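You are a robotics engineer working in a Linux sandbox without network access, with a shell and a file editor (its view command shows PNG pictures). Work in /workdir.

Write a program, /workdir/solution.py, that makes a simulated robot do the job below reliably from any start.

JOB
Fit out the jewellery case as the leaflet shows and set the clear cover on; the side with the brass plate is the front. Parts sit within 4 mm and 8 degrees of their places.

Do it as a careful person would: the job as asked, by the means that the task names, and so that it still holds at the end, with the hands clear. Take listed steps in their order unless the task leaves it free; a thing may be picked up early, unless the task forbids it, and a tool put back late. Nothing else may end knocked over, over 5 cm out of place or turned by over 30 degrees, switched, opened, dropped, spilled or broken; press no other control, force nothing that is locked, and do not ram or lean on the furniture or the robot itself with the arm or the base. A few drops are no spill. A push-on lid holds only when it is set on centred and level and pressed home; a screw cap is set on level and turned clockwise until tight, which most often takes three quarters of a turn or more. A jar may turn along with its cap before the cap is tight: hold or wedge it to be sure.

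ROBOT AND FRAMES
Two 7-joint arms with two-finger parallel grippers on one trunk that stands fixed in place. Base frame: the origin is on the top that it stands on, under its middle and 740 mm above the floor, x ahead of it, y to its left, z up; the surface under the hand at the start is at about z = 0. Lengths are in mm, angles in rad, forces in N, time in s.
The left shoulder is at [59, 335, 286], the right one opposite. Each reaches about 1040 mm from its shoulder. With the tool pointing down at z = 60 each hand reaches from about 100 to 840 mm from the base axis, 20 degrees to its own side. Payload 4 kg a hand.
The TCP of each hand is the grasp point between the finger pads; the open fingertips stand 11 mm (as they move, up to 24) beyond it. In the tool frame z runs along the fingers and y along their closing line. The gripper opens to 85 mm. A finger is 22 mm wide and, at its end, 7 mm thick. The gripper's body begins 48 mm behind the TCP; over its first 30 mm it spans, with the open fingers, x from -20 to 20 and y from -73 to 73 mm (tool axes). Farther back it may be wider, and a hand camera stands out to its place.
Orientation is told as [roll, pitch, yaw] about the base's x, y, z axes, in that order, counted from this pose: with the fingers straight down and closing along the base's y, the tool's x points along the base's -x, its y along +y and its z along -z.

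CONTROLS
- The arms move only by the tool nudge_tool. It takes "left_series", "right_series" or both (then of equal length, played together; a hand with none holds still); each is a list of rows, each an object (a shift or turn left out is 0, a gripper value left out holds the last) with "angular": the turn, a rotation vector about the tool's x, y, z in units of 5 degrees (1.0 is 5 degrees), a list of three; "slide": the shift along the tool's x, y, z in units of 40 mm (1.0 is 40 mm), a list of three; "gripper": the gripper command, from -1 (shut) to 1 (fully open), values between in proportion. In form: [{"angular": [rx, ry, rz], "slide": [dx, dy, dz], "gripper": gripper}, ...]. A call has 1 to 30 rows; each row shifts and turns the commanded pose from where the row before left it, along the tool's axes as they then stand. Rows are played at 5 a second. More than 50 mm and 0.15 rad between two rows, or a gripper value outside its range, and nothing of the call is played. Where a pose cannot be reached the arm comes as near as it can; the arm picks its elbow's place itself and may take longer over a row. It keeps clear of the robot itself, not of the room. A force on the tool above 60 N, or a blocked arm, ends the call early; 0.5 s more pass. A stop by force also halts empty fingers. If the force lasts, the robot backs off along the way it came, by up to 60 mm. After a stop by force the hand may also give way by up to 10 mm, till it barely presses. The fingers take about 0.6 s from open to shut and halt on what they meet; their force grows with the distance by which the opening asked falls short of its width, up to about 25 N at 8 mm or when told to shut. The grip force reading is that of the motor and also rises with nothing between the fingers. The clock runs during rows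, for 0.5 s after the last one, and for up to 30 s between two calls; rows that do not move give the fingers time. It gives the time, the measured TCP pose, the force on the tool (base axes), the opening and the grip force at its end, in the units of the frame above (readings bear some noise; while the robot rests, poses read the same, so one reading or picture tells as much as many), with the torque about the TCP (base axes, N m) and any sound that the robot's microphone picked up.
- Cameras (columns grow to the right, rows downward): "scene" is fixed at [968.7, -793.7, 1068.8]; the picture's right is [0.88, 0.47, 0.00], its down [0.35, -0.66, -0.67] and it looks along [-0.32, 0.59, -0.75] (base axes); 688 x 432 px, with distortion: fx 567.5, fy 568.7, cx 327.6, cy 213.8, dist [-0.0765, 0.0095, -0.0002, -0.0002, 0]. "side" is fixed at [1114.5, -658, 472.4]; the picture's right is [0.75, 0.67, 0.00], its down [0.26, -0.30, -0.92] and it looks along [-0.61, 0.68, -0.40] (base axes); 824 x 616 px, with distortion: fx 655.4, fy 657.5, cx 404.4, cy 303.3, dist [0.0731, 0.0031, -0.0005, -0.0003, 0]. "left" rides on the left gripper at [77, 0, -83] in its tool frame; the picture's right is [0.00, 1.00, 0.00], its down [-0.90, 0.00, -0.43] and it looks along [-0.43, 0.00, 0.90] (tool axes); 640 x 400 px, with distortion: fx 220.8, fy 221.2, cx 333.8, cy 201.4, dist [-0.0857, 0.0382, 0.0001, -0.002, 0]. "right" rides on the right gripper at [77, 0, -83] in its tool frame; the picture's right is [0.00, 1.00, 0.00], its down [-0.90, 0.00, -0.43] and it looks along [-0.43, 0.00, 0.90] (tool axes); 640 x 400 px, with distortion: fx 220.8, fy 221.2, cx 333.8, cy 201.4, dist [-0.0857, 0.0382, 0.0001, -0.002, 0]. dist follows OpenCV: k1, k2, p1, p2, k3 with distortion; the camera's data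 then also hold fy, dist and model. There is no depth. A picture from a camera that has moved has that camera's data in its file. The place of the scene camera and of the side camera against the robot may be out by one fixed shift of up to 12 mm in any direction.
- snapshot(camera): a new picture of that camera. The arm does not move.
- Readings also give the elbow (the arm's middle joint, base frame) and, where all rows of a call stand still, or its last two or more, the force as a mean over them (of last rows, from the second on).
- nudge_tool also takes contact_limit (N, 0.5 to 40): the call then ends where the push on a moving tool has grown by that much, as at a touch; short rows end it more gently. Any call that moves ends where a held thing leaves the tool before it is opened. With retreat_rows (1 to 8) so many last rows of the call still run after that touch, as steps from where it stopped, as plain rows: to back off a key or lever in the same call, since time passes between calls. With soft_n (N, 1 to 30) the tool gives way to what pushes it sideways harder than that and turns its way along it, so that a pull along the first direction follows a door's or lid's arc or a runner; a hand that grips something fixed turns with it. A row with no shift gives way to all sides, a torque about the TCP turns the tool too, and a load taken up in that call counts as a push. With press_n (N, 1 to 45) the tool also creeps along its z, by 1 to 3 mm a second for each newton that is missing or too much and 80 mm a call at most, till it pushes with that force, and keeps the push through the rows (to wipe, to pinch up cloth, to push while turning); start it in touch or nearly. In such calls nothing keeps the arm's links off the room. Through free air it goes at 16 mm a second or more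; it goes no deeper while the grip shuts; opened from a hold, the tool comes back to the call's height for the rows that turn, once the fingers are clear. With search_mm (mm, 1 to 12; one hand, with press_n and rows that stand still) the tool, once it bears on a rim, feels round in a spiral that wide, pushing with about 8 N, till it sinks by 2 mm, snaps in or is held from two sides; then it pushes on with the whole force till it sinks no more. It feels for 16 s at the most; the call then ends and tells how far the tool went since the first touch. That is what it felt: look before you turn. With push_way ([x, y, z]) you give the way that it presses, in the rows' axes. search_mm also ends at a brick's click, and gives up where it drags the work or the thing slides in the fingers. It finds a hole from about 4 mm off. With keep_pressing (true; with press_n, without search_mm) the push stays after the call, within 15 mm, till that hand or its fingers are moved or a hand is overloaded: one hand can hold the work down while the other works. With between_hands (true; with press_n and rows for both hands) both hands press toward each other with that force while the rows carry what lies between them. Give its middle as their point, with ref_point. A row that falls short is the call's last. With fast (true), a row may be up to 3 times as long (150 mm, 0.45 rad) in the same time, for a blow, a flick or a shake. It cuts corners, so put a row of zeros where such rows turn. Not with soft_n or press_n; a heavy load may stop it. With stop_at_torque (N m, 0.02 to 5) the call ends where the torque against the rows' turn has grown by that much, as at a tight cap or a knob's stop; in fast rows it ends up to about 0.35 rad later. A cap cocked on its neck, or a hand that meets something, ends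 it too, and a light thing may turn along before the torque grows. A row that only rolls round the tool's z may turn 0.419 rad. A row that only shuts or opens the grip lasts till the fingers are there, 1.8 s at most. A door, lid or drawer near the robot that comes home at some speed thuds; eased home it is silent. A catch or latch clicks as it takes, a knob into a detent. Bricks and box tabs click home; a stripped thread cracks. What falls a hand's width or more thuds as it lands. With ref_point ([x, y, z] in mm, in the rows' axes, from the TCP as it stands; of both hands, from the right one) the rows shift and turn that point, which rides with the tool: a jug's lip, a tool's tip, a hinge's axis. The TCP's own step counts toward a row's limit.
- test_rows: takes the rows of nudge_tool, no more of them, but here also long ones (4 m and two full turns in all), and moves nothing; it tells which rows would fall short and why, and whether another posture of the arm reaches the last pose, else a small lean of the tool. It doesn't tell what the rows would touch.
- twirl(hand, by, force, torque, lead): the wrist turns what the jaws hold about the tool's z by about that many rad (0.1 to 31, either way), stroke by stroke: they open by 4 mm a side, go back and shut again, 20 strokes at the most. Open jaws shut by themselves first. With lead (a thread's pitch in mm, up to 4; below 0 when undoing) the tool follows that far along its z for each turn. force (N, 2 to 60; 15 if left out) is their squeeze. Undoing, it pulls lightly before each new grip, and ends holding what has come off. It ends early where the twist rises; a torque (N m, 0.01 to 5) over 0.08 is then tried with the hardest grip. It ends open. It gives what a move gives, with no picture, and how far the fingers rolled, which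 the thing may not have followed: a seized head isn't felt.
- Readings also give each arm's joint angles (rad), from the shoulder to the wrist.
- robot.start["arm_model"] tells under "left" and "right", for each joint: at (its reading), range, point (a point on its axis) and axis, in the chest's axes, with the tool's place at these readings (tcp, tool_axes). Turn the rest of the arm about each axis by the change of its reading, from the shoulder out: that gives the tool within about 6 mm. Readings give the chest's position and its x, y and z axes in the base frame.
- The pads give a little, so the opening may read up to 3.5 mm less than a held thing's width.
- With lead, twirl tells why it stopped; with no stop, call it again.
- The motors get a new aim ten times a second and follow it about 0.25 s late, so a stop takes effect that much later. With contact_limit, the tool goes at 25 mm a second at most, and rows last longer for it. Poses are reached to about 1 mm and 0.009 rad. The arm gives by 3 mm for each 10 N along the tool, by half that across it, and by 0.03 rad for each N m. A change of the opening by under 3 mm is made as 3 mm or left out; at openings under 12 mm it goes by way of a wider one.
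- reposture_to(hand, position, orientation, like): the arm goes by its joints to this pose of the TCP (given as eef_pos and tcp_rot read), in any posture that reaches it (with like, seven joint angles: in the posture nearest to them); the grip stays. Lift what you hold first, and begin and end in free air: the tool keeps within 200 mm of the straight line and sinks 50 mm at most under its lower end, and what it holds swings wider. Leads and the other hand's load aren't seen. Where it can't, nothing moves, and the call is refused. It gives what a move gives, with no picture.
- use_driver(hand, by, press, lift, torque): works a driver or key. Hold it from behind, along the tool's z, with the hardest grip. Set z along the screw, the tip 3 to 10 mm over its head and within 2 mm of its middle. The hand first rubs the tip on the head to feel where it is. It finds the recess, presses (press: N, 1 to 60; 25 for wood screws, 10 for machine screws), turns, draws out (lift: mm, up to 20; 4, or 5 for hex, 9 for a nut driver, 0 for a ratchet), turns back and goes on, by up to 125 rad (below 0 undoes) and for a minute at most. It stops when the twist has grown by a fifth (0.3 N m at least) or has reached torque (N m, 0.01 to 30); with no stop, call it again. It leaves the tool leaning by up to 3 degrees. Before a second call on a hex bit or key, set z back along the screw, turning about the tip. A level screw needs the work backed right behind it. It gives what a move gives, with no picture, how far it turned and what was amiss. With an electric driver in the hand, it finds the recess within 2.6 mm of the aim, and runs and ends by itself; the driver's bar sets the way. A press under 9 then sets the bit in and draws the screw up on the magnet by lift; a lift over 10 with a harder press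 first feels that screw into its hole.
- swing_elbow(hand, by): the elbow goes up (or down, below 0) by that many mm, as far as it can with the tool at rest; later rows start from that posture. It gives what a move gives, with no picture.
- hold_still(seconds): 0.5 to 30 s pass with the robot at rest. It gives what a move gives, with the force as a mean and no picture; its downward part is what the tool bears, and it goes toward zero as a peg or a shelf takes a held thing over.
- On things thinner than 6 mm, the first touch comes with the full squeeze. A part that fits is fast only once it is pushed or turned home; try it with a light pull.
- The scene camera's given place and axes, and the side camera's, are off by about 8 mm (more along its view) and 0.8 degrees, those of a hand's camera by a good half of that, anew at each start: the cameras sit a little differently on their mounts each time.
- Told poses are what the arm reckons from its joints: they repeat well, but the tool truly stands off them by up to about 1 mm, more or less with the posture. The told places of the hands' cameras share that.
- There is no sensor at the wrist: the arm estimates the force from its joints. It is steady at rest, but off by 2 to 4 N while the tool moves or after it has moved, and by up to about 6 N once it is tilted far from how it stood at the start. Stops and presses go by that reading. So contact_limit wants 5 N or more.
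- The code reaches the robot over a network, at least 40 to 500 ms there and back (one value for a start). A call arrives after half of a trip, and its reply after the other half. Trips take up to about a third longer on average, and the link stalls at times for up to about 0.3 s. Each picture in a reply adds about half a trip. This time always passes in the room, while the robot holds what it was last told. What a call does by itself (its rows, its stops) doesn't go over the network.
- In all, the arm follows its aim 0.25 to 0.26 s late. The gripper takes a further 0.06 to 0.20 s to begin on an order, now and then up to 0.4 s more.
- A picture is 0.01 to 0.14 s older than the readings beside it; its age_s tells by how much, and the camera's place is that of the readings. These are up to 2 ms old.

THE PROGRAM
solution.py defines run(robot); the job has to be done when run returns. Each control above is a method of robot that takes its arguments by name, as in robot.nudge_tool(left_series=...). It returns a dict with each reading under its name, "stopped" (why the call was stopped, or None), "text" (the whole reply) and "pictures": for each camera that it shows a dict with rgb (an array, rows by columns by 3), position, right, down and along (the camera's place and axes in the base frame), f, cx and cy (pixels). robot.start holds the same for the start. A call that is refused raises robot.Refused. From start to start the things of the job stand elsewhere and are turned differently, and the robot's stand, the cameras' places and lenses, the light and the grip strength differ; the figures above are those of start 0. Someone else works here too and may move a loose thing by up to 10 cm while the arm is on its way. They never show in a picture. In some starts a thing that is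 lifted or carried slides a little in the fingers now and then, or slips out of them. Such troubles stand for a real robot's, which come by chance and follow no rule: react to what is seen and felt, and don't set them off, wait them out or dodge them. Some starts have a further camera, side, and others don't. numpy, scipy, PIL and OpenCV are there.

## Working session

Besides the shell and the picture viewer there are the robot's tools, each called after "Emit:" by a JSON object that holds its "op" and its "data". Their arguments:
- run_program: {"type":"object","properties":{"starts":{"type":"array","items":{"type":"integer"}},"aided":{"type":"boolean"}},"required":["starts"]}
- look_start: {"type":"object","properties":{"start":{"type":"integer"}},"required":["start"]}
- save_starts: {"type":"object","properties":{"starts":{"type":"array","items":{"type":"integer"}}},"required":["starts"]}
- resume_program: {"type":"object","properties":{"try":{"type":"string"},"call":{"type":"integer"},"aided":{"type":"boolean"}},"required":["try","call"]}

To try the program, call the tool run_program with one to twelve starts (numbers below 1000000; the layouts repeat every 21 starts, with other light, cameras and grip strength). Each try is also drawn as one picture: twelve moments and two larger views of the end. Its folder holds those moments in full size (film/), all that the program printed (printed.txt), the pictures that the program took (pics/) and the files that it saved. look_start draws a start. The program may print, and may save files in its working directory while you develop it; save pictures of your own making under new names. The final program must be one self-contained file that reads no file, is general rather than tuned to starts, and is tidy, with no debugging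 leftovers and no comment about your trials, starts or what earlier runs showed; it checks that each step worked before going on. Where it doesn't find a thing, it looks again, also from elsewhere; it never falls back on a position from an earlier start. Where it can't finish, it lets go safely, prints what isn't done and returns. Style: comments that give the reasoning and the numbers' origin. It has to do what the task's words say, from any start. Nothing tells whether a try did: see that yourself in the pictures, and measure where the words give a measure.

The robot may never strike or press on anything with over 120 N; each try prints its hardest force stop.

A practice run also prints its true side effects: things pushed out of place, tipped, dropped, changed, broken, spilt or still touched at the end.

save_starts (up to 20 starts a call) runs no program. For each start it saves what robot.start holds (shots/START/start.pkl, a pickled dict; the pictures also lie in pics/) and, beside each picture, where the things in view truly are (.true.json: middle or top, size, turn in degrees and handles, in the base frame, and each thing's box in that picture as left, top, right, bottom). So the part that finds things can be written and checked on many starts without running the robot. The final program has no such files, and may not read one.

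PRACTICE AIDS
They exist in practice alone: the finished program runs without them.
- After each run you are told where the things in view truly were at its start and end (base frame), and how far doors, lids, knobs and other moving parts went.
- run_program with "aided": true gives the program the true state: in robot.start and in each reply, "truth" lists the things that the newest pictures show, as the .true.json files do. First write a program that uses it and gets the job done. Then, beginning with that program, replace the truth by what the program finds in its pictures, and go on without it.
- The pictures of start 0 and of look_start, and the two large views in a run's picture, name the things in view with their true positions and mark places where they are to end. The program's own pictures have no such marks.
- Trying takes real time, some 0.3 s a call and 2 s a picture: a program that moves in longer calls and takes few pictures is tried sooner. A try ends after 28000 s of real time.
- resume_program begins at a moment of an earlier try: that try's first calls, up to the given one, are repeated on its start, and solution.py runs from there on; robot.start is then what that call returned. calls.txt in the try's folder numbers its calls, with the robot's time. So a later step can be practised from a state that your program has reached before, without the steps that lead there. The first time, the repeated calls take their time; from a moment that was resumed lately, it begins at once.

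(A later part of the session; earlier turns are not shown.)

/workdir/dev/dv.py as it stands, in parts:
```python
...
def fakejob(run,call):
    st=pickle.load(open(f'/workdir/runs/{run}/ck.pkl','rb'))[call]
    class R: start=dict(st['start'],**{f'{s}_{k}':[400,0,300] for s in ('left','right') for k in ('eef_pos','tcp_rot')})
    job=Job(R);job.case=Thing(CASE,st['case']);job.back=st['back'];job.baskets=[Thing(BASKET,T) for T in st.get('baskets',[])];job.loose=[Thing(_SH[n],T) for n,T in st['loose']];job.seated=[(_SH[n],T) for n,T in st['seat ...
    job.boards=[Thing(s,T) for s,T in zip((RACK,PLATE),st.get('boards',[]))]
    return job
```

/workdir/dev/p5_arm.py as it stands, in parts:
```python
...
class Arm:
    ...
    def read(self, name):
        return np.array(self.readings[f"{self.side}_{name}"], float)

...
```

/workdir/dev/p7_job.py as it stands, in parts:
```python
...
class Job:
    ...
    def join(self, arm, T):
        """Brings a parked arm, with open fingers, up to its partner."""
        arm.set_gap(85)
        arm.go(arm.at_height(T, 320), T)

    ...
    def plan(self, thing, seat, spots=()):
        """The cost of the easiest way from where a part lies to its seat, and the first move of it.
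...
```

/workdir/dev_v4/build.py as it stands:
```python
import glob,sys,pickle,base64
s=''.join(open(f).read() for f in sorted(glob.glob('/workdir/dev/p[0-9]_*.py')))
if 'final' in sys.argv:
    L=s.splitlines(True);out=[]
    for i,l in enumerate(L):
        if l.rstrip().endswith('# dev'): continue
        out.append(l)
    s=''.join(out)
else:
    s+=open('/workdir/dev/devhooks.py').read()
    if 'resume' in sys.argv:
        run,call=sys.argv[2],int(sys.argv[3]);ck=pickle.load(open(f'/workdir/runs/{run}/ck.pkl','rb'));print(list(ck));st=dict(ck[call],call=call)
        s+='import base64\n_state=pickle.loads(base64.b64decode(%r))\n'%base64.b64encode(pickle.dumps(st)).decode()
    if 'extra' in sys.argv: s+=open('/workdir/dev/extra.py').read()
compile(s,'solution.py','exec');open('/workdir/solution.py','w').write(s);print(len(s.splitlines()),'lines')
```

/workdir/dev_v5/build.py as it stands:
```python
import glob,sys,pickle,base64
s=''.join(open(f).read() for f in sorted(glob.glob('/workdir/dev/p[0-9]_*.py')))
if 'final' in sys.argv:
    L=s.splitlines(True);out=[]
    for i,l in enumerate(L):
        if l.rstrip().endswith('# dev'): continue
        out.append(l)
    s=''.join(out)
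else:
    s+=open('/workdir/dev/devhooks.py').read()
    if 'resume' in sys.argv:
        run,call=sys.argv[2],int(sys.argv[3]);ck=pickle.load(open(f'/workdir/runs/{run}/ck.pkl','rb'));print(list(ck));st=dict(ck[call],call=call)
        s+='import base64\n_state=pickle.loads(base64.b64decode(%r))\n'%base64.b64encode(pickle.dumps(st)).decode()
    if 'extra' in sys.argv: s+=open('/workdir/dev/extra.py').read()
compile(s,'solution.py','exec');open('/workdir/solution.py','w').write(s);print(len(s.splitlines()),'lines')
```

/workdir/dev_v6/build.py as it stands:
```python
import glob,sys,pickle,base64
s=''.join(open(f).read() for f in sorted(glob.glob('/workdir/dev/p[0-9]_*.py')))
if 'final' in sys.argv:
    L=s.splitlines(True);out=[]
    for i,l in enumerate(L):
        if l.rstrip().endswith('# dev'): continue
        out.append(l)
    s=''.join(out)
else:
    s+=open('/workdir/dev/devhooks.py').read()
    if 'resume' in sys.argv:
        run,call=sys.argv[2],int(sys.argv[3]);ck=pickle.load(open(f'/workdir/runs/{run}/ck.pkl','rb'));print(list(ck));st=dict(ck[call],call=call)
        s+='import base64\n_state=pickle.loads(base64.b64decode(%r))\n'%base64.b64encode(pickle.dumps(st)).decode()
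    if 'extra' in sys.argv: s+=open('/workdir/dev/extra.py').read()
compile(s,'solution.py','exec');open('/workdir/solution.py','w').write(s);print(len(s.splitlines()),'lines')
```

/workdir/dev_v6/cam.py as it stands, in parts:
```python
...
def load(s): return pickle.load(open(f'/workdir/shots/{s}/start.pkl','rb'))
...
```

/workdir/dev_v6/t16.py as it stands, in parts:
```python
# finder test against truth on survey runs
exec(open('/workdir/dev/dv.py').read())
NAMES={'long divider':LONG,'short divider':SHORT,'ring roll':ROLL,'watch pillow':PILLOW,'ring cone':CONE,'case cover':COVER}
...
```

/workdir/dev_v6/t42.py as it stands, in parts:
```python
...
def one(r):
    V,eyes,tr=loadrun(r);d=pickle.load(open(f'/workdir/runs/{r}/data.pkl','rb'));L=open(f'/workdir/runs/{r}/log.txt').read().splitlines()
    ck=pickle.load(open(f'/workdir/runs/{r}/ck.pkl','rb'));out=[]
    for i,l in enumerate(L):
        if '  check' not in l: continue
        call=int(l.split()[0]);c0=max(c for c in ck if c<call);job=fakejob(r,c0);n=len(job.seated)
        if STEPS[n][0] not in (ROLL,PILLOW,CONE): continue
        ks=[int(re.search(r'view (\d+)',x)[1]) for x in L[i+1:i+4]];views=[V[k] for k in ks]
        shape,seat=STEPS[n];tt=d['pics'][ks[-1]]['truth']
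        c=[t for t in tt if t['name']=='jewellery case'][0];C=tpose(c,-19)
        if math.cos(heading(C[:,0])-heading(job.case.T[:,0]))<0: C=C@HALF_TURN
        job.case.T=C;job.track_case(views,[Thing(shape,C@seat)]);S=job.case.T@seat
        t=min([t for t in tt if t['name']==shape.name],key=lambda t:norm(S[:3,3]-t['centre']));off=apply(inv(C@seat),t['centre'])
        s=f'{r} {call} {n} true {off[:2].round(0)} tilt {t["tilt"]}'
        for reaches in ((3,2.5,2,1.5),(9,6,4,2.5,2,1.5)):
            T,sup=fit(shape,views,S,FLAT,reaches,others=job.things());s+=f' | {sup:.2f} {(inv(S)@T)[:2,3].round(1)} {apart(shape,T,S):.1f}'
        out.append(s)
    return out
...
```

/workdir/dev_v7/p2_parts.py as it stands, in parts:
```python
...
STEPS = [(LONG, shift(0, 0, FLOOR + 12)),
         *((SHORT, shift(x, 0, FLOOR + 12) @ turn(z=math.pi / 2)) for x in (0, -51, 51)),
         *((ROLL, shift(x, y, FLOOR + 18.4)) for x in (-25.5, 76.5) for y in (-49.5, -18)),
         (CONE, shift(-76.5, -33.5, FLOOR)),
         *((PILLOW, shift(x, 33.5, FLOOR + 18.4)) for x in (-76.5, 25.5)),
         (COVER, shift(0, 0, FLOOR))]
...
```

```bash
cd /workdir; sed -n 331,710p dev/p7_job.py
```

```text
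        while True:
            lying = np.r_[np.full(len(rests) + 1, np.inf), 0, 0]  # the cost from each pose on
            for _ in range(3):
                held = (cost + lying[:, None]).min(axis=0)        # and from each grip on
                lying[:-2] = 10 + (cost[:-2] + held).min(axis=1)
            if lying[0] == np.inf:
                return math.inf, None
            path, at = [], 0
            while at <= len(rests) and len(path) < 6:
                hold = np.argmin(cost[at] + held)
                path.append((at, hold))
                at = np.argmin(cost[:, hold] + lying)
                path.append((at, hold))
            cramped = [step for step in path if step[0] <= len(rests) and not opening(*step)]
            if not cramped:
                to, hold = path[1]
                note("  plan", lying[0], [(holds[h][0].side, poses[a], poses[a] @ holds[h][1].T) for a, h in path] if rests else "")  # dev
                goal = (rests[to - 1], None) if to <= len(rests) else (None, seats[to - len(rests) - 1])
                return lying[0], Move(*holds[hold], opening(0, hold), *goal)
            cost[cramped[0]] = np.inf

    def plan_hand_over(self, giver, shape, held, seat, relay=True):
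        """The easiest way to pass a divider, held at that pose in the tool's frame, to the other hand.

        Gives its cost, the giver's pose for it, and the taker's move. A taker that can't reach the
        seat only relays the divider: it holds an end, till the giver has taken it by the top.
        """
        taker, options = self.partner(giver), []
        poses = np.array([shift(self.back + x, y) for x in (130, 200) for y in (-80, 0, 80, 160)])
        poses = (poses[:, None] @ slants()).reshape(-1, 4, 4)
        poses[:, 2, 3] = 130 - (poses[:, 2, :3] @ apply(held, shape.corners).T).min(axis=1)  # just over the cover
        for grip in grips(shape):
            if hands_apart(grip.T, 26, inv(held), 24) < 4 or not (grip.seats or relay):
                continue
            if grip.seats:
                onward, end = min(((strain(taker, self.case.T @ T @ grip.T), T) for T in (seat, seat @ HALF_TURN)),
                                  key=lambda option: option[0])
            else:
                onward, end = 20 + self.plan_hand_over(taker, shape, inv(grip.T), seat, False)[0], None
            costs = onward + strain(giver, poses) + strain(taker, poses @ held @ grip.T)
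            options += [(costs[k], poses[k], Move(taker, grip, 26, None, end)) for k in np.flatnonzero(costs < np.inf)]
        for cost, T, move in sorted(options, key=lambda option: option[0]):
            there = T @ held @ move.grip.T
            if (arms_apart(giver, T, taker, there) and self.clear(T, 24, self.things(), 15, 60)
                    and self.can_join(taker, there @ shift(z=-70), T) and self.can_join(giver, T @ shift(z=-70), there)):
                return cost, T, move
        return math.inf, None, None

    # ---- handling

    def take(self, arm, shape, grip, T, origin):
        """Notes that a hand holds a part that is at the pose T; its camera measures how it sits there."""
        view = arm.look()
        axes = view.tool[:3, :3]
        if shape in DIVIDERS:
            centred, twist, reaches = view.tool @ flat_on_pads(inv(view.tool) @ T), 0.0005, (4, 2.5, 2, 1.5)
        else:  # a wider search would take the cone's foot for its shaded lower edge
            centred, twist, reaches = shift(*axes[:, 1] * (axes[:, 1] @ (view.tool - T @ grip.T)[:3, 3])) @ T, 0.03, (2, 1.5, 1.5)
        T, support = fit(shape, [view], centred, (0.0005, 0.0005, twist, 1, 2, 0.02), reaches, axes, self.things())
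        if shape in (ROLL, PILLOW):  # seen from this one side, a cushion fits 0.7 mm too far from the camera
            T = shift(*0.7 * axes[:, 0]) @ T
        note("  in hand", support, "moved", inv(centred) @ T, true(Thing(shape, T)))  # dev
        show([view], [(shape, T)], self.things())  # dev
        arm.load = Load(shape, grip, inv(view.tool) @ T, T if origin is None else origin)

    def squeeze(self, arm, shape, grip):
        gap = arm.set_gap(0)
        note("gripped", shape.name, gap, arm.read("grasp_force"), arm.tool, arm.read("ft_force"))  # dev
        if not grip.holds(gap):
            raise Trouble(f"the fingers did not close on the {shape.name}")

    def pick(self, thing, move):
        """Grips a part, and measures how it sits in the fingers while it still stands."""
        arm, shape = move.arm, thing.shape
        start = uprighted(thing.T) if shape in DIVIDERS else thing.T
        T = start @ move.grip.T
        self.travel(arm, shift(*-40 * way_in(T)) @ T)
        arm.set_gap(move.opening)
        try:
            arm.go(T, step=5, contact_limit=12)
            self.squeeze(arm, shape, move.grip)
        except Trouble:
            self.failed.append(T)
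            raise
        self.loose.remove(thing)
        self.take(arm, shape, move.grip, start, None)

    def has_room(self, T, width, spare, things):
        """Whether the fingers can open that much wider than a part and shut on it again, about touching the bench."""
        return all(self.clear(T, gap, things, 0.5, -1.2) for gap in (width + spare + 2, width))

    def scoop(self, thing, seat):
        """Grips a fallen divider across its width; gives the arm that holds it, or None if it is hemmed in."""
        shape, things, options = thing.shape, self.things(thing), []
        for grip in scoops(thing):
            T = thing.T @ grip.T
            spare = next((spare for spare in (12, 8, 5) if self.has_room(T, grip.width, spare, things)), None)
            options += [(strain(arm, T) + grip.cost + 15 / spare, arm, grip, grip.width + spare)
                        for arm in self.arms if spare and strain(arm, T) < math.inf]
        tried = []
        for _, arm, grip, opening in sorted(options, key=lambda option: option[0]):
            T = thing.T @ grip.T
            if any(abs(grip.T[0, 3] - place) < 18 for place in tried):
                continue
            if self.plan_hand_over(arm, shape, inv(grip.T), seat)[0] == math.inf:
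                continue
            tried.append(grip.T[0, 3])
            self.travel(arm, T @ shift(z=-45))
            arm.set_gap(opening)
            arm.go(T @ shift(z=-14), step=8, contact_limit=10)
            # There are only 4 mm to catch it by, so the fingertips feel for the bench.
            arm.feel(T @ shift(z=3), step=1.5, contact_limit=6)
            short = -(inv(T) @ arm.tool)[2, 3]
            note("  scoop", arm.side, grip.T[0, 3], grip.width, opening, "short by", short, arm.read("ft_force"))  # dev
            if short < 1.5:
                self.squeeze(arm, shape, grip)
                self.loose.remove(thing)
                view = arm.look()
                show([view], [(shape, thing.T)], self.things())  # dev
                arm.load = Load(shape, grip, inv(view.tool) @ thing.T, thing.T)
                return arm
            arm.go(T @ shift(z=-45), step=15)
        return None

    def hand_over(self, giver, seat, relay=True):
        """Has the other hand take a scooped divider by its faces; gives that hand's move."""
        shape, held, origin = giver.load.shape, giver.load.held, giver.load.origin
        for attempt in range(3):
            _, T, move = self.plan_hand_over(giver, shape, held, seat, relay)
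            if not move:
                break
            taker = move.arm
            note("  hand over", giver.side, T, T @ held @ move.grip.T)  # dev
            self.travel(giver, T)
            self.join(taker, T @ held @ move.grip.T @ shift(z=-70))
            views, expected = [giver.look(), taker.look()], giver.tool @ held
            hand = Thing(hand_shape(round(giver.gap)), giver.tool)
            if giver.gap > 8:
                fits = [fit(shape, views, expected @ turn(x=roll * DEG), FREE, (10, 7, 4, 2.5, 2, 2), others=[hand])
                        for roll in (0, -20, 20, -45, 45)]
            else:  # held by its faces, it shows both cameras only its edge, which gives no depth
                part = giver.tool @ flat_on_pads(held)
                fits = [fit(shape, views[1:], part, (0.001, 0.001, 0.05, 0.02, 5, 0.02), (10, 7, 4, 2.5, 2), part[:3, :3], [hand])]
            part, support = max(fits, key=lambda result: result[1])
            note("  passing", [s for _, s in fits], inv(expected) @ part, true(Thing(shape, part)))  # dev
            show(views, [(shape, part)], [hand])  # dev
            if support < FOUND:
                break
            held, there = inv(giver.tool) @ part, part @ move.grip.T
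            giver.load = giver.load._replace(held=held)
            if norm(rotvec(inv(taker.tool) @ there)) < 15 * DEG:
                taker.set_gap(move.opening)
                taker.go(there @ shift(z=-30), there, step=5, contact_limit=10)
                self.squeeze(taker, shape, move.grip)
                taker.load = Load(shape, move.grip, inv(taker.tool) @ part, resting(
                    shape, np.eye(4), *origin[:2, 3], heading(origin[:, 0]), BOARD))
                giver.load = None
                giver.set_gap(giver.gap + 20)
                giver.go(giver.tool @ shift(z=-70), step=15)
                self.take(taker, shape, move.grip, part, taker.load.origin)
                return move
        raise Trouble(f"the {shape.name} could not be passed to the other hand")

    def drag(self, thing):
        """Presses on a part that leaves the fingers no room, and draws it by a free way to where they have some."""
        shape, things = thing.shape, self.things(thing)
        skin, yaw = apply(thing.T, shape.skin[0]), heading(thing.T[:, 0])
        holds = [grip for grip in (scoops(thing) if shape in DIVIDERS else grips(shape)) for T in [thing.T @ grip.T]
                 if grip.cost < 6 and abs(T[2, 1]) < 0.35 and min(strain(arm, T) for arm in self.arms) < 9]
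        holds = holds[::len(holds) // 40 + 1]

        def overlap(way):
            return -min(0, *(other.distance(skin + way + (0, 0, 2)).min() for other in things + self.boards))

        def merit(way):
            room = next((spare for spare in (22, 14, 7) for grip in holds
                         if self.has_room(shift(*way) @ thing.T @ grip.T, grip.width, spare, things)), 0)
            return room - norm(way) / 10 if room else norm(way) / 100

        ways = [apply(turn(z=yaw + k * math.pi / 8), (length, 0, 0)) for length in (13, 22, 35, 55) for k in range(16)]
        ways = [way for way in ways if (skin + way)[:, 0].min() > min(self.back + 40, skin[:, 0].min() - 1)
                and all(overlap(share * way) < overlap(0 * way) + 0.5 for share in (0.25, 0.5, 0.75, 1))]
        for way in sorted(ways, key=merit, reverse=True)[self.setbacks // 3:]:
            # Ahead of its middle, so that it trails straight.
            ahead = thing.middle + 0.4 * unit(way) * ((skin - thing.middle) @ unit(way)).max()
            near = skin[np.argsort(norm((skin - ahead)[:, :2], axis=1))[:20]]
            spot = (*near[:, :2].mean(axis=0), near[:, 2].max() + tip_reach(0))
            options = [(strain(arm, T), arm, T) for arm in self.arms for k in range(8)
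                       for T in [pointing_down(spot, yaw + k * math.pi / 4)]
                       if all(self.clear(shift(*share * way) @ T, 0, things, 1, 0) for share in (0, 0.5, 1))]
            cost, arm, T = min(options, key=lambda option: option[0], default=(math.inf, None, None))
            note("  drag", shape.name, len(ways), way, merit(way), cost, T)  # dev
            if cost < math.inf:
                self.travel(arm, shift(z=30) @ T)
                arm.set_gap(1)
                arm.feel(shift(z=-8) @ T, step=3, contact_limit=6)
                arm.feel(shift(*way) @ arm.tool, step=3, press_n=7)
                return arm.go(shift(z=50) @ arm.tool, step=20)

    def let_go(self, arm):
        """Opens the fingers a little and draws them up off the part."""
        width, arm.load = arm.load.grip.width, None
        arm.set_gap(width + 10)
        arm.go(arm.within_reach(shift(*-35 * way_in(arm.tool)) @ arm.tool), step=15)

    def set_down(self, arm, rest):
        """Puts the held part down at a pose in the base frame."""
        load = arm.load
        T = rest @ inv(load.held)
        self.travel(arm, shift(z=35) @ T)
        arm.feel(shift(z=-10) @ T, step=3, contact_limit=12)
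        self.loose.append(Thing(load.shape, arm.tool @ load.held))
        self.let_go(arm)

    def line_up(self, arm, seat, rise):
        """Brings the held part over its seat, as seen by the camera that measured it; gives its pose in the hand."""
        shape, held = arm.load.shape, arm.load.held
        self.travel(arm, self.case.T @ shift(z=rise + 12) @ seat @ inv(held))
        for attempt in range(5):
            view = arm.look()
            part = Thing(shape, view.tool @ held)
            if not self.track_case([view], [part]):
                arm.go(arm.at_height(arm.tool, arm.tool[2, 3] + 110))
                self.find_case([arm.look()], [Thing(shape, arm.tool @ held)])
                self.travel(arm, self.case.T @ shift(z=rise + 12) @ seat @ inv(held))
                continue
            if shape in DIVIDERS:  # free of the rack and against the dark lining, its sides show best
                part.T = max((part.T @ shift(y=y / 10) for y in range(-18, 19)), key=lambda T: crispness(shape, view, T))
                note("  refit", inv(arm.tool @ held) @ part.T, inv(arm.tool) @ part.T)  # dev
            show([view], [(shape, part.T), (CASE, self.case.T)], [part, *self.things(self.case)])  # dev
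            goal = self.case.T @ shift(z=rise) @ seat
            note("  miss", inv(goal) @ part.T, true(part))  # dev
            if apart(shape, part.T, goal) < 3:
                return inv(arm.tool) @ part.T
            arm.go(goal @ inv(part.T) @ arm.tool)
        raise Trouble(f"the {shape.name} could not be brought over its place")

    def insert(self, arm, seat):
        """Puts the held part into its seat, a pose in the case's frame, and lets go.

        One that meets a rim is lifted and tried a little to the side. A divider turns in the fingers
        at that, so it is put back first, which squares it again.
        """
        shape, short = arm.load.shape, arm.load.grip.short
        top = max([RIM] + [apply(T, other.corners)[:, 2].max() for other, T in self.seated if shape is not ROLL])
        held = self.line_up(arm, seat, top + 8 - apply(seat, shape.corners)[:, 2].min())
        over, home = arm.tool[2, 3], (self.case.T @ seat @ inv(held))[2, 3]
        for bias in [BIASES[self.setbacks]] if shape in DIVIDERS else BIASES:
            way = way_into_seat(shape, seat, np.sign(held[0, 0]), bias, short)
            arm.feel(*(self.case.T @ T @ inv(held) for T in way), step=2, contact_limit=12 if shape is LONG else 8)
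            note("  inserted, short by", arm.tool[2, 3] - home - short, short, bias, arm.read("ft_force"), arm.gap)  # dev
            if shape is SHORT and 4 < arm.tool[2, 3] - home < 14:  # it bears on the other half of the joint, 12 mm up
                arm.play([{}] * 5, press_n=9, search_mm=2, push_way=(-arm.tool[2, :3]).tolist())
                arm.feel(shift(z=2) @ arm.tool, step=2)  # 9 N bend the arm by nearly 3 mm
                note("  searched, short by", arm.tool[2, 3] - home - short, short, arm.read("ft_force"))  # dev
            # This low, its cell guides a part the rest of the way; a divider with an end on the rim stays 8 mm up.
            if arm.tool[2, 3] - home < (4 if shape in DIVIDERS else max(9, short + 4)):
                return self.let_go(arm)
            arm.go(arm.at_height(arm.tool, max(home + RIM - FLOOR + 8, arm.tool[2, 3] + 3)), step=4)
        show([arm.look()], [(shape, self.case.T @ seat), (CASE, self.case.T)], [])  # dev
        arm.go(arm.at_height(arm.tool, over + 12), step=8)
        raise Trouble(f"the {shape.name} did not go in")

    def check(self, arm, shape, seat, T):
        """Looks whether a part sits in its seat, the hand turned as in the pose T, and notes it."""
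        thing = Thing(shape, self.case.T @ seat)
        views = self.close_views(arm, thing, T)
        good = self.track_case(views, [thing]) and sits(shape, views, self.case.T @ seat, self.things())
        show(views, [(shape, self.case.T @ seat), (CASE, self.case.T)], self.things(self.case))  # dev
        if good:
            self.seated.append((shape, seat))
            self.phantoms, self.failed, self.setbacks = [], [], 0
        return good

    def take_off(self, cover):
        """Stands a cover that has come down askew on a board again, where its turn can be measured."""
        for spot in self.free_spots(cover):
            _, move = self.plan(cover, inv(self.case.T) @ shift(*spot, BOARD) @ turn(z=math.pi / 2))
            if move:
                self.pick(cover, move)
                move.arm.go(move.arm.at_height(move.arm.tool, 220), step=10)  # an edge may hang 45 mm low
                return self.set_down(move.arm, self.case.T @ move.seat)
        raise Trouble("there is no room for the cover")

    def advance(self, shape, seat):
        """Makes one move toward getting a part of that shape into its seat."""
        plans = [(*self.plan(thing, seat), thing) for thing in self.loose if thing.shape is shape]
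        if not plans:
            self.phantoms = []
            raise Trouble(f"no {shape.name} is to be seen")
        # One that has come to lie in the case is in the others' way.
        _, move, thing = min(plans, key=lambda plan: (self.case.distance(plan[2].middle * (1, 1, 0)) > 0, plan[0]))
        self.inspect(thing, *((move.arm, thing.T @ move.grip.T) if move else self.facing(thing)))
        if shape is COVER and askew(thing.T):
            return self.take_off(thing)
        _, move = self.plan(thing, seat)
        if not move and shape not in DIVIDERS:
            _, move = self.plan(thing, seat, self.free_spots(thing))
        if move:
            self.pick(thing, move)
        else:
            giver = self.scoop(thing, seat) if shape in DIVIDERS else None
            if not giver:
                self.drag(thing)
                raise Trouble(f"there was no room to grip the {shape.name}")
            move = self.hand_over(giver, seat)
            if move.seat is None:
                move = self.hand_over(move.arm, seat, relay=False)
        if move.seat is None:
            self.set_down(move.arm, move.rest)
        else:
            self.insert(move.arm, move.seat)
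            if not self.check(move.arm, shape, move.seat, move.arm.tool):
                raise Trouble(f"the {shape.name} does not sit in its place")

    def free_hands(self):
        """Puts back what a hand still holds."""
        for arm in sorted(self.arms, key=lambda arm: arm.load is not None):
            arm.unwind()
            if arm.asked == 0:
                arm.play([{}] * 4)  # fingers that lost a part take a moment to shut
                if arm.load and arm.load.grip.holds(arm.gap):
                    self.set_down(arm, arm.load.origin)
                else:
                    arm.load = None
                    arm.set_gap(min(arm.gap + 10, 85))

    def recover(self):
        """Frees the hands and finds everything anew; the part at hand may have dropped into its seat."""
        self.free_hands()
        views = self.survey()
        self.find_case(views)
        shape, seat = STEPS[len(self.seated)]
        there = Thing(shape, self.case.T @ seat)
        near = nearest_views(views, there.middle, 2)
        if contrast(KNOB, near, there.T) > 0.08 if shape is COVER else topside(shape, near, there.T) > 0.2:
            arm, T = self.facing(there)
            self.check(arm, shape, seat, T)
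        self.take_stock(views)

    def withdraw(self):
        """Leaves the hands empty and clear of the work."""
        for attempt in range(3):
            try:
                self.free_hands()
                for arm in self.arms:
                    self.park(arm)
                return
            except Trouble as trouble:
                print(trouble)


def run(robot):
    job = Job(robot)
    step = job.get_bearings
    if restore(job): step = None  # dev
    while len(job.seated) < len(STEPS) and job.setbacks < 8:
        try:
            if step:
                step()
            else:
                checkpoint(job)  # dev
                job.advance(*STEPS[len(job.seated)])
            step = None
        except Exception as trouble:  # pictures that show too little can also upset a computation
            note("TROUBLE", trouble, "" if isinstance(trouble, Trouble) else traceback.format_exc())  # dev
            print(trouble)
            job.setbacks += 1
            step = step or job.recover
    job.withdraw()
    missing = [shape.name for shape, _ in STEPS[len(job.seated):]]
    print(f"Not in place: {', '.join(missing)}." if missing else "The case is fitted out and covered.")
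```

```bash
cd /workdir; cat dev/devhooks.py; cat dev/extra.py; cat dev/dv.py; cat dev/t76.py; ls runs | tail -30
```

```text
# ---- dev hooks
import time, pickle, os, traceback
_log=[None];_n=[0];_t0=time.time();_calls=[0];_pics=[]
def _fmt(a):
    if isinstance(a,np.ndarray) and a.shape==(4,4): return '<%.1f %.1f %.1f|%.1f %.1f %.1f>'%(*a[:3,3],*Rotation.from_matrix(a[:3,:3]).as_euler('xyz',degrees=True))
    if isinstance(a,np.ndarray): return str(a.round(1))
    if isinstance(a,(float,np.floating)): return '%.2f'%a
    if isinstance(a,(list,tuple)): return '['+' '.join(map(_fmt,a))+']'
    return str(a)
def note(*a):
    if _log[0] is None: _log[0]=open('log.txt','w')
    _log[0].write('%d %ds '%(_calls[0],time.time()-_t0)+' '.join(map(_fmt,a))+'\n');_log[0].flush()
def show(views,items,others=()):
    for v in views:
        z=2;im=cv2.resize((255*(v.rgb/255)**.8)[:,:,::-1].astype(np.uint8),None,fx=z,fy=z,interpolation=cv2.INTER_CUBIC)
        for sh,T in items:
            P,n,off,st=find_edges(v,sh,T,2,[o for o in others if o.shape is not sh or norm(o.T-T)>3]);q=v.project(apply(T,sh.points[P]))
            for a,o,s in zip(q,off,st): cv2.circle(im,tuple(((a+.5)*z).astype(int).tolist()),1,(0,255,0) if s>5 and abs(o)<1 else (0,0,255),-1)
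        _n[0]+=1;cv2.imwrite('s%03d.jpg'%_n[0],im);note('    pic s%03d view %d'%(_n[0],getattr(v,'number',-1)))
_look=Arm.look
def _look2(self):
    v=_look(self);v.number=len(_pics)
    _pics.append(dict(rgb=v.rgb.astype(np.uint8),position=v.told[:3,3],right=v.told[:3,0],down=v.told[:3,1],along=v.told[:3,2],f=v.focal[0],fy=v.focal[1],cx=v.centre[0],cy=v.centre[1],dist=v.dist,tool=v.tool,gap=v.gap,hand=self.side,tag='',fix=self.eye.fix.copy(),truth=_truth[0]));return v
Arm.look=_look2
_run=run;_truth=[None];_state=None
_NAMES={'cover':'case cover','case':'jewellery case'}
def true(th):
    tt=[t for t in (_truth[0] or []) if t['name']==_NAMES.get(th.shape.name,th.shape.name)]
    if not tt: return ''
    m=th.middle;t=min(tt,key=lambda t:norm(m-t['centre']))
    return 'ERR(%.0f %.0f %.0f|%.0f tilt %.0f/%s)'%(*(m-t['centre']),(heading(th.T[:,0])/DEG-t['yaw']+90)%180-90,lean(th.T)/DEG,t.get('tilt'))
_SH={s.name:s for s,_ in STEPS};_ck={}
def checkpoint(job):
    note('====',len(job.seated),STEPS[len(job.seated)][0].name if len(job.seated)<len(STEPS) else '')
    _ck[_calls[0]]=dict(boards=[b.T for b in job.boards],baskets=[b.T for b in job.baskets],case=job.case.T,back=job.back,loose=[(t.shape.name,t.T) for t in job.loose],seated=[(s.name,T) for s,T in job.seated],
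        arms=[(a.eye.fix,a.eye.table,a.asked) for a in job.arms],start=_start[0])
    pickle.dump(_ck,open('ck.pkl','wb'))
def restore(job):
    if not _state: return False
    job.case=Thing(CASE,_state['case']);job.back=_state['back'];job.baskets=[Thing(BASKET,T) for T in _state.get('baskets',[])];job.loose=[Thing(_SH[n],T) for n,T in _state['loose']];job.seated=[(_SH[n],T) for n,T in _state['seated']]
    job.boards=[Thing(s,T) for s,T in zip((RACK,PLATE),_state.get('boards',[]))]
    for a,(f,t,k) in zip(job.arms,_state['arms']): a.eye.fix,a.eye.table,a.asked,a.eye.doubt=f,t,k,1.5
    return True
_start=[None]
def run(robot):
    _start[0]=_state['start'] if _state else {k:v for k,v in robot.start.items() if k in('arm_model','chest position')}
    if _state: _calls[0]=_state['call']
    class Rec:
        start={**_start[0],**robot.start};Refused=robot.Refused
        def __getattr__(s,name):
            def f(**k):
                _calls[0]+=1;r=getattr(robot,name)(**k)
                if 'truth' in r and name=='snapshot': _truth[0]=r['truth']
                return r
            return f
    try: _run(Rec())
    except Exception as e:
        note(traceback.format_exc());print('CRASH',repr(e))
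    finally:
        note('end');pickle.dump(dict(pics=_pics,truth=robot.start.get('truth')),open('data.pkl','wb'))

# ---- scenario: drop parts on purpose, then go on as usual
import random
_line_up=Job.line_up;_rng=[None];_todo=[]
def _line_up2(self,arm,seat,rise):
    if _rng[0] is None:
        _rng[0]=rng=random.Random(int(1000*abs(_start_x[0])));_todo.extend(_PLAN(rng))
    rng=_rng[0]
    if _todo and _todo[0][0]<=len(self.seated):
        _,lo,hi=_todo.pop(0);a=arm.tool;b=self.case.T@shift(z=rise+20)@seat@inv(arm.load.held)
        ps=[a]+arm.route(a,b,10,arm.roll);f=rng.uniform(lo,hi);g=ps[int(f*(len(ps)-1))].copy();g[2,3]=b[2,3]
        self.travel(arm,arm.within_reach(g));d=inv(arm.tool)[:3,:3]@unit((b-a)[:3,3]*(1,1,0))*rng.choice((.2,.5))
        nm=arm.load.shape.name;w=arm.load.grip.width;arm.load=None;arm.play([{'slide':d.tolist(),'gripper':min(1,(w+25)/42.5-1)},{'slide':d.tolist()},{},{},{}]);arm.asked=w+25
        note('DROP',nm,f,arm.tool);raise Trouble('dropped on purpose: '+nm)
    return _line_up(self,arm,seat,rise)
Job.line_up=_line_up2
_start_x=[0];_run0=_run
def _run(robot):
    _start_x[0]=robot.start['left_eef_pos'][0];_run0(robot)
def _PLAN(rng): return [(rng.choice((0,0,1,2,3)),0.1,0.85),(rng.choice((4,5,6,7)),0.2,0.9),(8,0.1,0.85),(rng.choice((9,10)),0.1,0.85),(11,0.35,0.9)]
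# dev helpers: load collected data as Views, draw overlays
import pickle,glob,os,sys,time
exec(''.join(open(f).read() for f in sorted(glob.glob('/workdir/dev/p[0-9]_*.py'))))
from mont import mont
np.set_printoptions(suppress=True,linewidth=200,precision=2)
RUNS=sorted(os.path.dirname(f).split('/')[-1] for f in glob.glob('/workdir/runs/009*/data.pkl'))
def tpose(t,dz=0): return shift(*t['centre'])@shift(z=dz)@turn(z=t['yaw']*DEG)
def loadrun(r,cal=True):
    d=pickle.load(open(f'/workdir/runs/{r}/data.pkl','rb'));eyes={'left':Eye(),'right':Eye()};V=[]
    for p in d['pics']:
        v=View(p,eyes[p['hand']],p['tool'],p['gap']);v.tag=p['tag'];v.hand=p['hand'];V.append(v)
    for p in d['pics']:
        if cal and 'fix' in p and abs(p['fix']-np.eye(4)).max()>0: eyes[p['hand']].fix=p['fix'];eyes[p['hand']].doubt=1.5
    f=f'/workdir/runs/{r}/cal.pkl'
    if cal and os.path.exists(f):
        c=pickle.load(open(f,'rb'))
        for h in eyes: eyes[h].fix=c[h];eyes[h].doubt=1.5
    return V,eyes,d['truth']
def draw(v,items,z=2,crop=None,gam=.8,mask=False,reach=2):
    im=(255*(v.rgb/255)**gam)[:,:,::-1].astype(np.uint8)
    if mask:
        g=np.stack(np.meshgrid(np.arange(640.),np.arange(400.)),-1);im[~v.free(g),1]+=50
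    x0=y0=0
    if crop:
        sh,T=items[0];q=v.project(apply(T,(sh.low+sh.high)/2));x0=int(np.clip(q[0]-crop[0]/2,0,640-crop[0]));y0=int(np.clip(q[1]-crop[1]/2,0,400-crop[1]));im=im[y0:y0+crop[1],x0:x0+crop[0]]
    im=cv2.resize(im,None,fx=z,fy=z,interpolation=cv2.INTER_CUBIC)
    for sh,T in items:
        P,n,off,st=find_edges(v,sh,T,reach);q=v.project(apply(T,sh.points[P]))
        for a,o,s in zip(q,off,st):
            a=((a-[x0,y0]+.5)*z).astype(int);cv2.circle(im,tuple(a.tolist()),1 if z>2 else 0,(0,255,0) if s>5 and abs(o)<1 else (0,0,255),-1)
    return im

def note(*a): pass
def show(*a): pass
def P(x,y,z,a,b,c): return pose((x,y,z),Rotation.from_euler('xyz',(a,b,c),degrees=True).as_matrix())
def F(a): return '<%.1f %.1f %.1f|%.1f %.1f %.1f>'%(*a[:3,3],*Rotation.from_matrix(a[:3,:3]).as_euler('xyz',degrees=True))
def true(*a): return ''
_SH={s.name:s for s,_ in STEPS}
def fakejob(run,call):
    st=pickle.load(open(f'/workdir/runs/{run}/ck.pkl','rb'))[call]
    class R: start=dict(st['start'],**{f'{s}_{k}':[400,0,300] for s in ('left','right') for k in ('eef_pos','tcp_rot')})
    job=Job(R);job.case=Thing(CASE,st['case']);job.back=st['back'];job.baskets=[Thing(BASKET,T) for T in st.get('baskets',[])];job.loose=[Thing(_SH[n],T) for n,T in st['loose']];job.seated=[(_SH[n],T) for n,T in st['seated']]
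    job.boards=[Thing(s,T) for s,T in zip((RACK,PLATE),st.get('boards',[]))]
    return job
from t67 import *
for r,call,view,T,spots in [('025_start63',615,138,P(542.6,-196.5,35.1,121.3,.4,-3.4),[[540,-332],[374,270],[558,-300],[388,236],[522,-300],[532,344]]),
      ('025_start63',670,151,P(584.3,-202.7,29.4,179.6,-67.1,-124.9),[[542,-316],[376,270],[522,-346],[528,-282],[558,-352],[388,236]]),
      ('025_start64',752,173,P(440.2,79.8,23.9,-178.9,66.3,177.2),[[478,466],[626,-146],[626,-110],[626,-74],[626,-38],[506,532],[492,432]]),
      ('027_start29',651,142,P(665.2,-157.2,28.5,174.5,-58.4,122),[[630,-274],[630,-332],[476,270],[620,-240],[490,236]]),
      ('027_start32',580,136,P(556.6,-138.9,24.5,-177.6,-75.4,-89.3),[[540,-290],[540,-254],[540,-330],[382,254]]),
      ('027_start34',648,142,P(593.6,24.3,30,178.5,-66.1,8.2),[[630,-142],[630,-106],[634,-70],[478,470],[648,-36]])]:
    job,th=mk(r,call,view,'ring cone',T);seat=STEPS[8][1]
    tryit(lambda: (lambda c,m:(c,m and (m.opening,m.grip.width)))(*job.plan(th,seat,spots)))
for r,ks,T in (('027_start36',(201,202,203),P(532.2,-84.8,22.9,-.5,0,90.4)),('027_start35',(270,271,272),P(477.8,-289.2,7.1,.1,0,90.1))):
    V,_,_=loadrun(r);vs=[V[k] for k in ks]
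    T1,m=refit(COVER,vs,T,(),(12,8,6,4,2.5,2,1.5));print(F(T1),m)
    for TT in (T,T1):
        T2,m=fit_cover(vs,apply(TT,KNOB.middle));print('  ',F(T2),m)
024_start59
024_start60
024_start61
024_start65
025_start28
025_start63
025_start64
025_start67
025_start69
025_start72
025_start76
025_start83
026_start11
026_start14
026_start16
026_start17
026_start20
026_start23
026_start24
026_start5
026_start8
026_start9
027_start25
027_start29
027_start31
027_start32
027_start34
027_start35
027_start36
027_start37
```

```bash
cd /workdir/dev; cat > t80.py <<'E'
import sys
ver=sys.argv[1]
src=open('/workdir/dev/dv.py').read().replace('/workdir/dev/p[0-9]',f'/workdir/{ver}/p[0-9]')
exec(src)
for r in sorted(glob.glob('/workdir/runs/026_*')):
    r=r.split('/')[-1];ck=pickle.load(open(f'/workdir/runs/{r}/ck.pkl','rb'));out=[]
    for call in ck:
        job=fakejob(r,call);shape,seat=STEPS[len(job.seated)]
        pl=[job.plan(t,seat) for t in job.loose if t.shape is shape]
        if not pl: continue
        c,m=min(pl,key=lambda p:p[0]);out.append('%d:%.1f/%s'%(len(job.seated),c,m and round(m.opening-m.grip.width)))
    print(r,' '.join(out),flush=True)
E
(python3 t80.py dev > /tmp/a8.txt &  python3 t80.py dev_v7 > /tmp/a7.txt; wait); diff /tmp/a7.txt /tmp/a8.txt; echo; cat /tmp/a8.txt
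```

```text
026_start11 0:12.4/18 1:10.2/18 2:10.3/20 3:10.2/18 4:10.1/18 5:10.3/18 6:11.2/18 7:11.6/18 8:10.5/18 9:10.8/18
026_start14 0:12.4/18 1:10.3/18 2:10.3/18 3:10.2/20 4:10.1/18 5:10.1/18 6:11.4/18 7:12.5/18 8:10.5/18 9:10.4/18 10:12.8/18 11:10.2/18
026_start16 0:inf/None 1:10.3/18 2:10.3/18 3:10.3/21 4:10.5/18 5:10.9/18 6:11.2/18 7:12.0/18 8:10.5/18 9:11.3/18 10:11.2/18 11:10.6/18
026_start17 0:11.2/18 1:10.1/18 2:10.1/22 3:10.2/19 4:11.1/18 5:13.8/18 6:14.1/6 7:inf/None 7:11.6/18 8:11.8/18 9:11.9/18 10:19.1/6 11:10.3/18
026_start20 0:12.4/18 1:10.3/20 2:10.3/14 3:10.3/19 4:10.1/18 5:10.1/18 6:10.7/18 7:10.3/18 8:10.6/18 8:10.6/18 9:10.3/18 10:12.6/18 11:10.1/18
026_start23 0:11.8/18 1:10.4/22 2:10.5/18 3:10.4/18 4:10.6/18 5:10.7/18 6:10.8/18 7:12.6/18 7:10.4/18 8:11.1/18 9:11.6/18 10:12.8/18 11:10.4/18
026_start24 0:11.2/21 1:10.1/18 2:10.1/22 3:10.2/18 4:11.8/18 4:12.1/18 4:12.1/18 5:14.2/18 6:inf/None 6:inf/None 6:10.3/18 7:inf/None 7:10.8/18 8:11.8/18 9:10.1/18 9:10.1/18 10:inf/None 11:10.3/18
026_start5 0:11.1/18 1:10.1/18 2:10.1/21 3:10.1/18 4:12.8/18 5:14.2/18 5:14.1/6 5:16.9/18 6:inf/None 6:10.2/18 7:inf/None 7:10.4/18 8:11.8/18 9:10.2/18 10:11.0/18 11:10.3/18
026_start8 0:inf/None 0:inf/None 1:10.3/18 2:10.3/18 2:10.3/18 3:10.3/21 4:10.1/18 5:10.1/18 5:10.1/18 6:11.1/18 7:11.0/18 8:10.7/18 9:10.4/18 10:12.8/18 11:10.1/18
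026_start9 0:10.7/21 1:10.8/18 2:10.9/18 3:10.8/18 4:11.8/18 5:13.6/18 6:14.9/18 7:13.4/18 8:11.6/18 9:10.9/18 10:11.0/18 11:10.3/18
```

```bash
cd /workdir; for r in 027_start29 027_start32 027_start34 027_start37; do echo $r; grep -nE "====|DROP" runs/$r/log.txt | sed -n '1,200p' | awk -F: '{print $2}' | cut -c1-60 | tail -14 | tr '\n' ';'; echo; done; cp -r dev dev_v8
```

```text
027_start29
417 1187s ==== 4 ring roll;453 1279s ==== 5 ring roll;488 1355s ==== 6 ring roll;525 1441s ==== 7 ring roll;561 1525s ==== 7 ring roll;600 1651s ==== 8 ring cone;623 1713s DROP ring cone 0.62 <579.3 -118.3 121.6|-179.9 0.1;651 1816s ==== 8 ring cone;706 1977s ==== 8 ring cone;759 2145s ==== 8 ring cone;812 2326s ==== 8 ring cone;866 2529s ==== 8 ring cone;919 2744s ==== 8 ring cone;972 2916s ==== 8 ring cone;
027_start32
378 966s ==== 7 ring roll;397 990s DROP ring roll 0.69 <563.2 -69.7 112.3|-177.6 -0.3 ;425 1071s ==== 7 ring roll;460 1171s ==== 7 ring roll;493 1245s ==== 7 ring roll;531 1328s ==== 8 ring cone;551 1364s DROP ring cone 0.79 <553.4 -109.9 122.6|-179.8 0.2;580 1450s ==== 8 ring cone;635 1674s ==== 8 ring cone;687 1844s ==== 8 ring cone;741 1998s ==== 8 ring cone;796 2169s ==== 8 ring cone;834 2315s ==== 8 ring cone;872 2481s ==== 8 ring cone;
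027_start34
397 1060s ==== 5 ring roll;443 1172s ==== 6 ring roll;488 1267s ==== 7 ring roll;522 1352s ==== 7 ring roll;559 1444s ==== 7 ring roll;599 1518s ==== 8 ring cone;620 1572s DROP ring cone 0.48 <586.1 -0.5 121.3|-179.9 0.1 4;648 1678s ==== 8 ring cone;702 1872s ==== 8 ring cone;740 1988s ==== 8 ring cone;793 2166s ==== 8 ring cone;847 2355s ==== 8 ring cone;885 2523s ==== 8 ring cone;938 2759s ==== 8 ring cone;
027_start37
810 2383s ==== 9 watch pillow;839 2471s ==== 9 watch pillow;873 2596s ==== 9 watch pillow;912 2722s ==== 10 watch pillow;978 2909s ==== 10 watch pillow;1013 2987s ==== 11 cover;1035 3025s DROP cover 0.48 <509.0 -124.2 171.8|-179.9 -0.2 4;1063 3088s ==== 11 cover;1093 3178s ==== 11 cover;1122 3269s ==== 11 cover;1152 3362s ==== 11 cover;1182 3456s ==== 11 cover;1211 3560s ==== 11 cover;1240 3668s ==== 11 cover;
```

```bash
cd /workdir; sed -i 's/^def _PLAN(rng): .*/def _PLAN(rng): return [(8,0.1,0.85),(11,0.35,0.9)]/' dev/extra.py; python3 dev/build.py extra
```

```text
1878 lines
```

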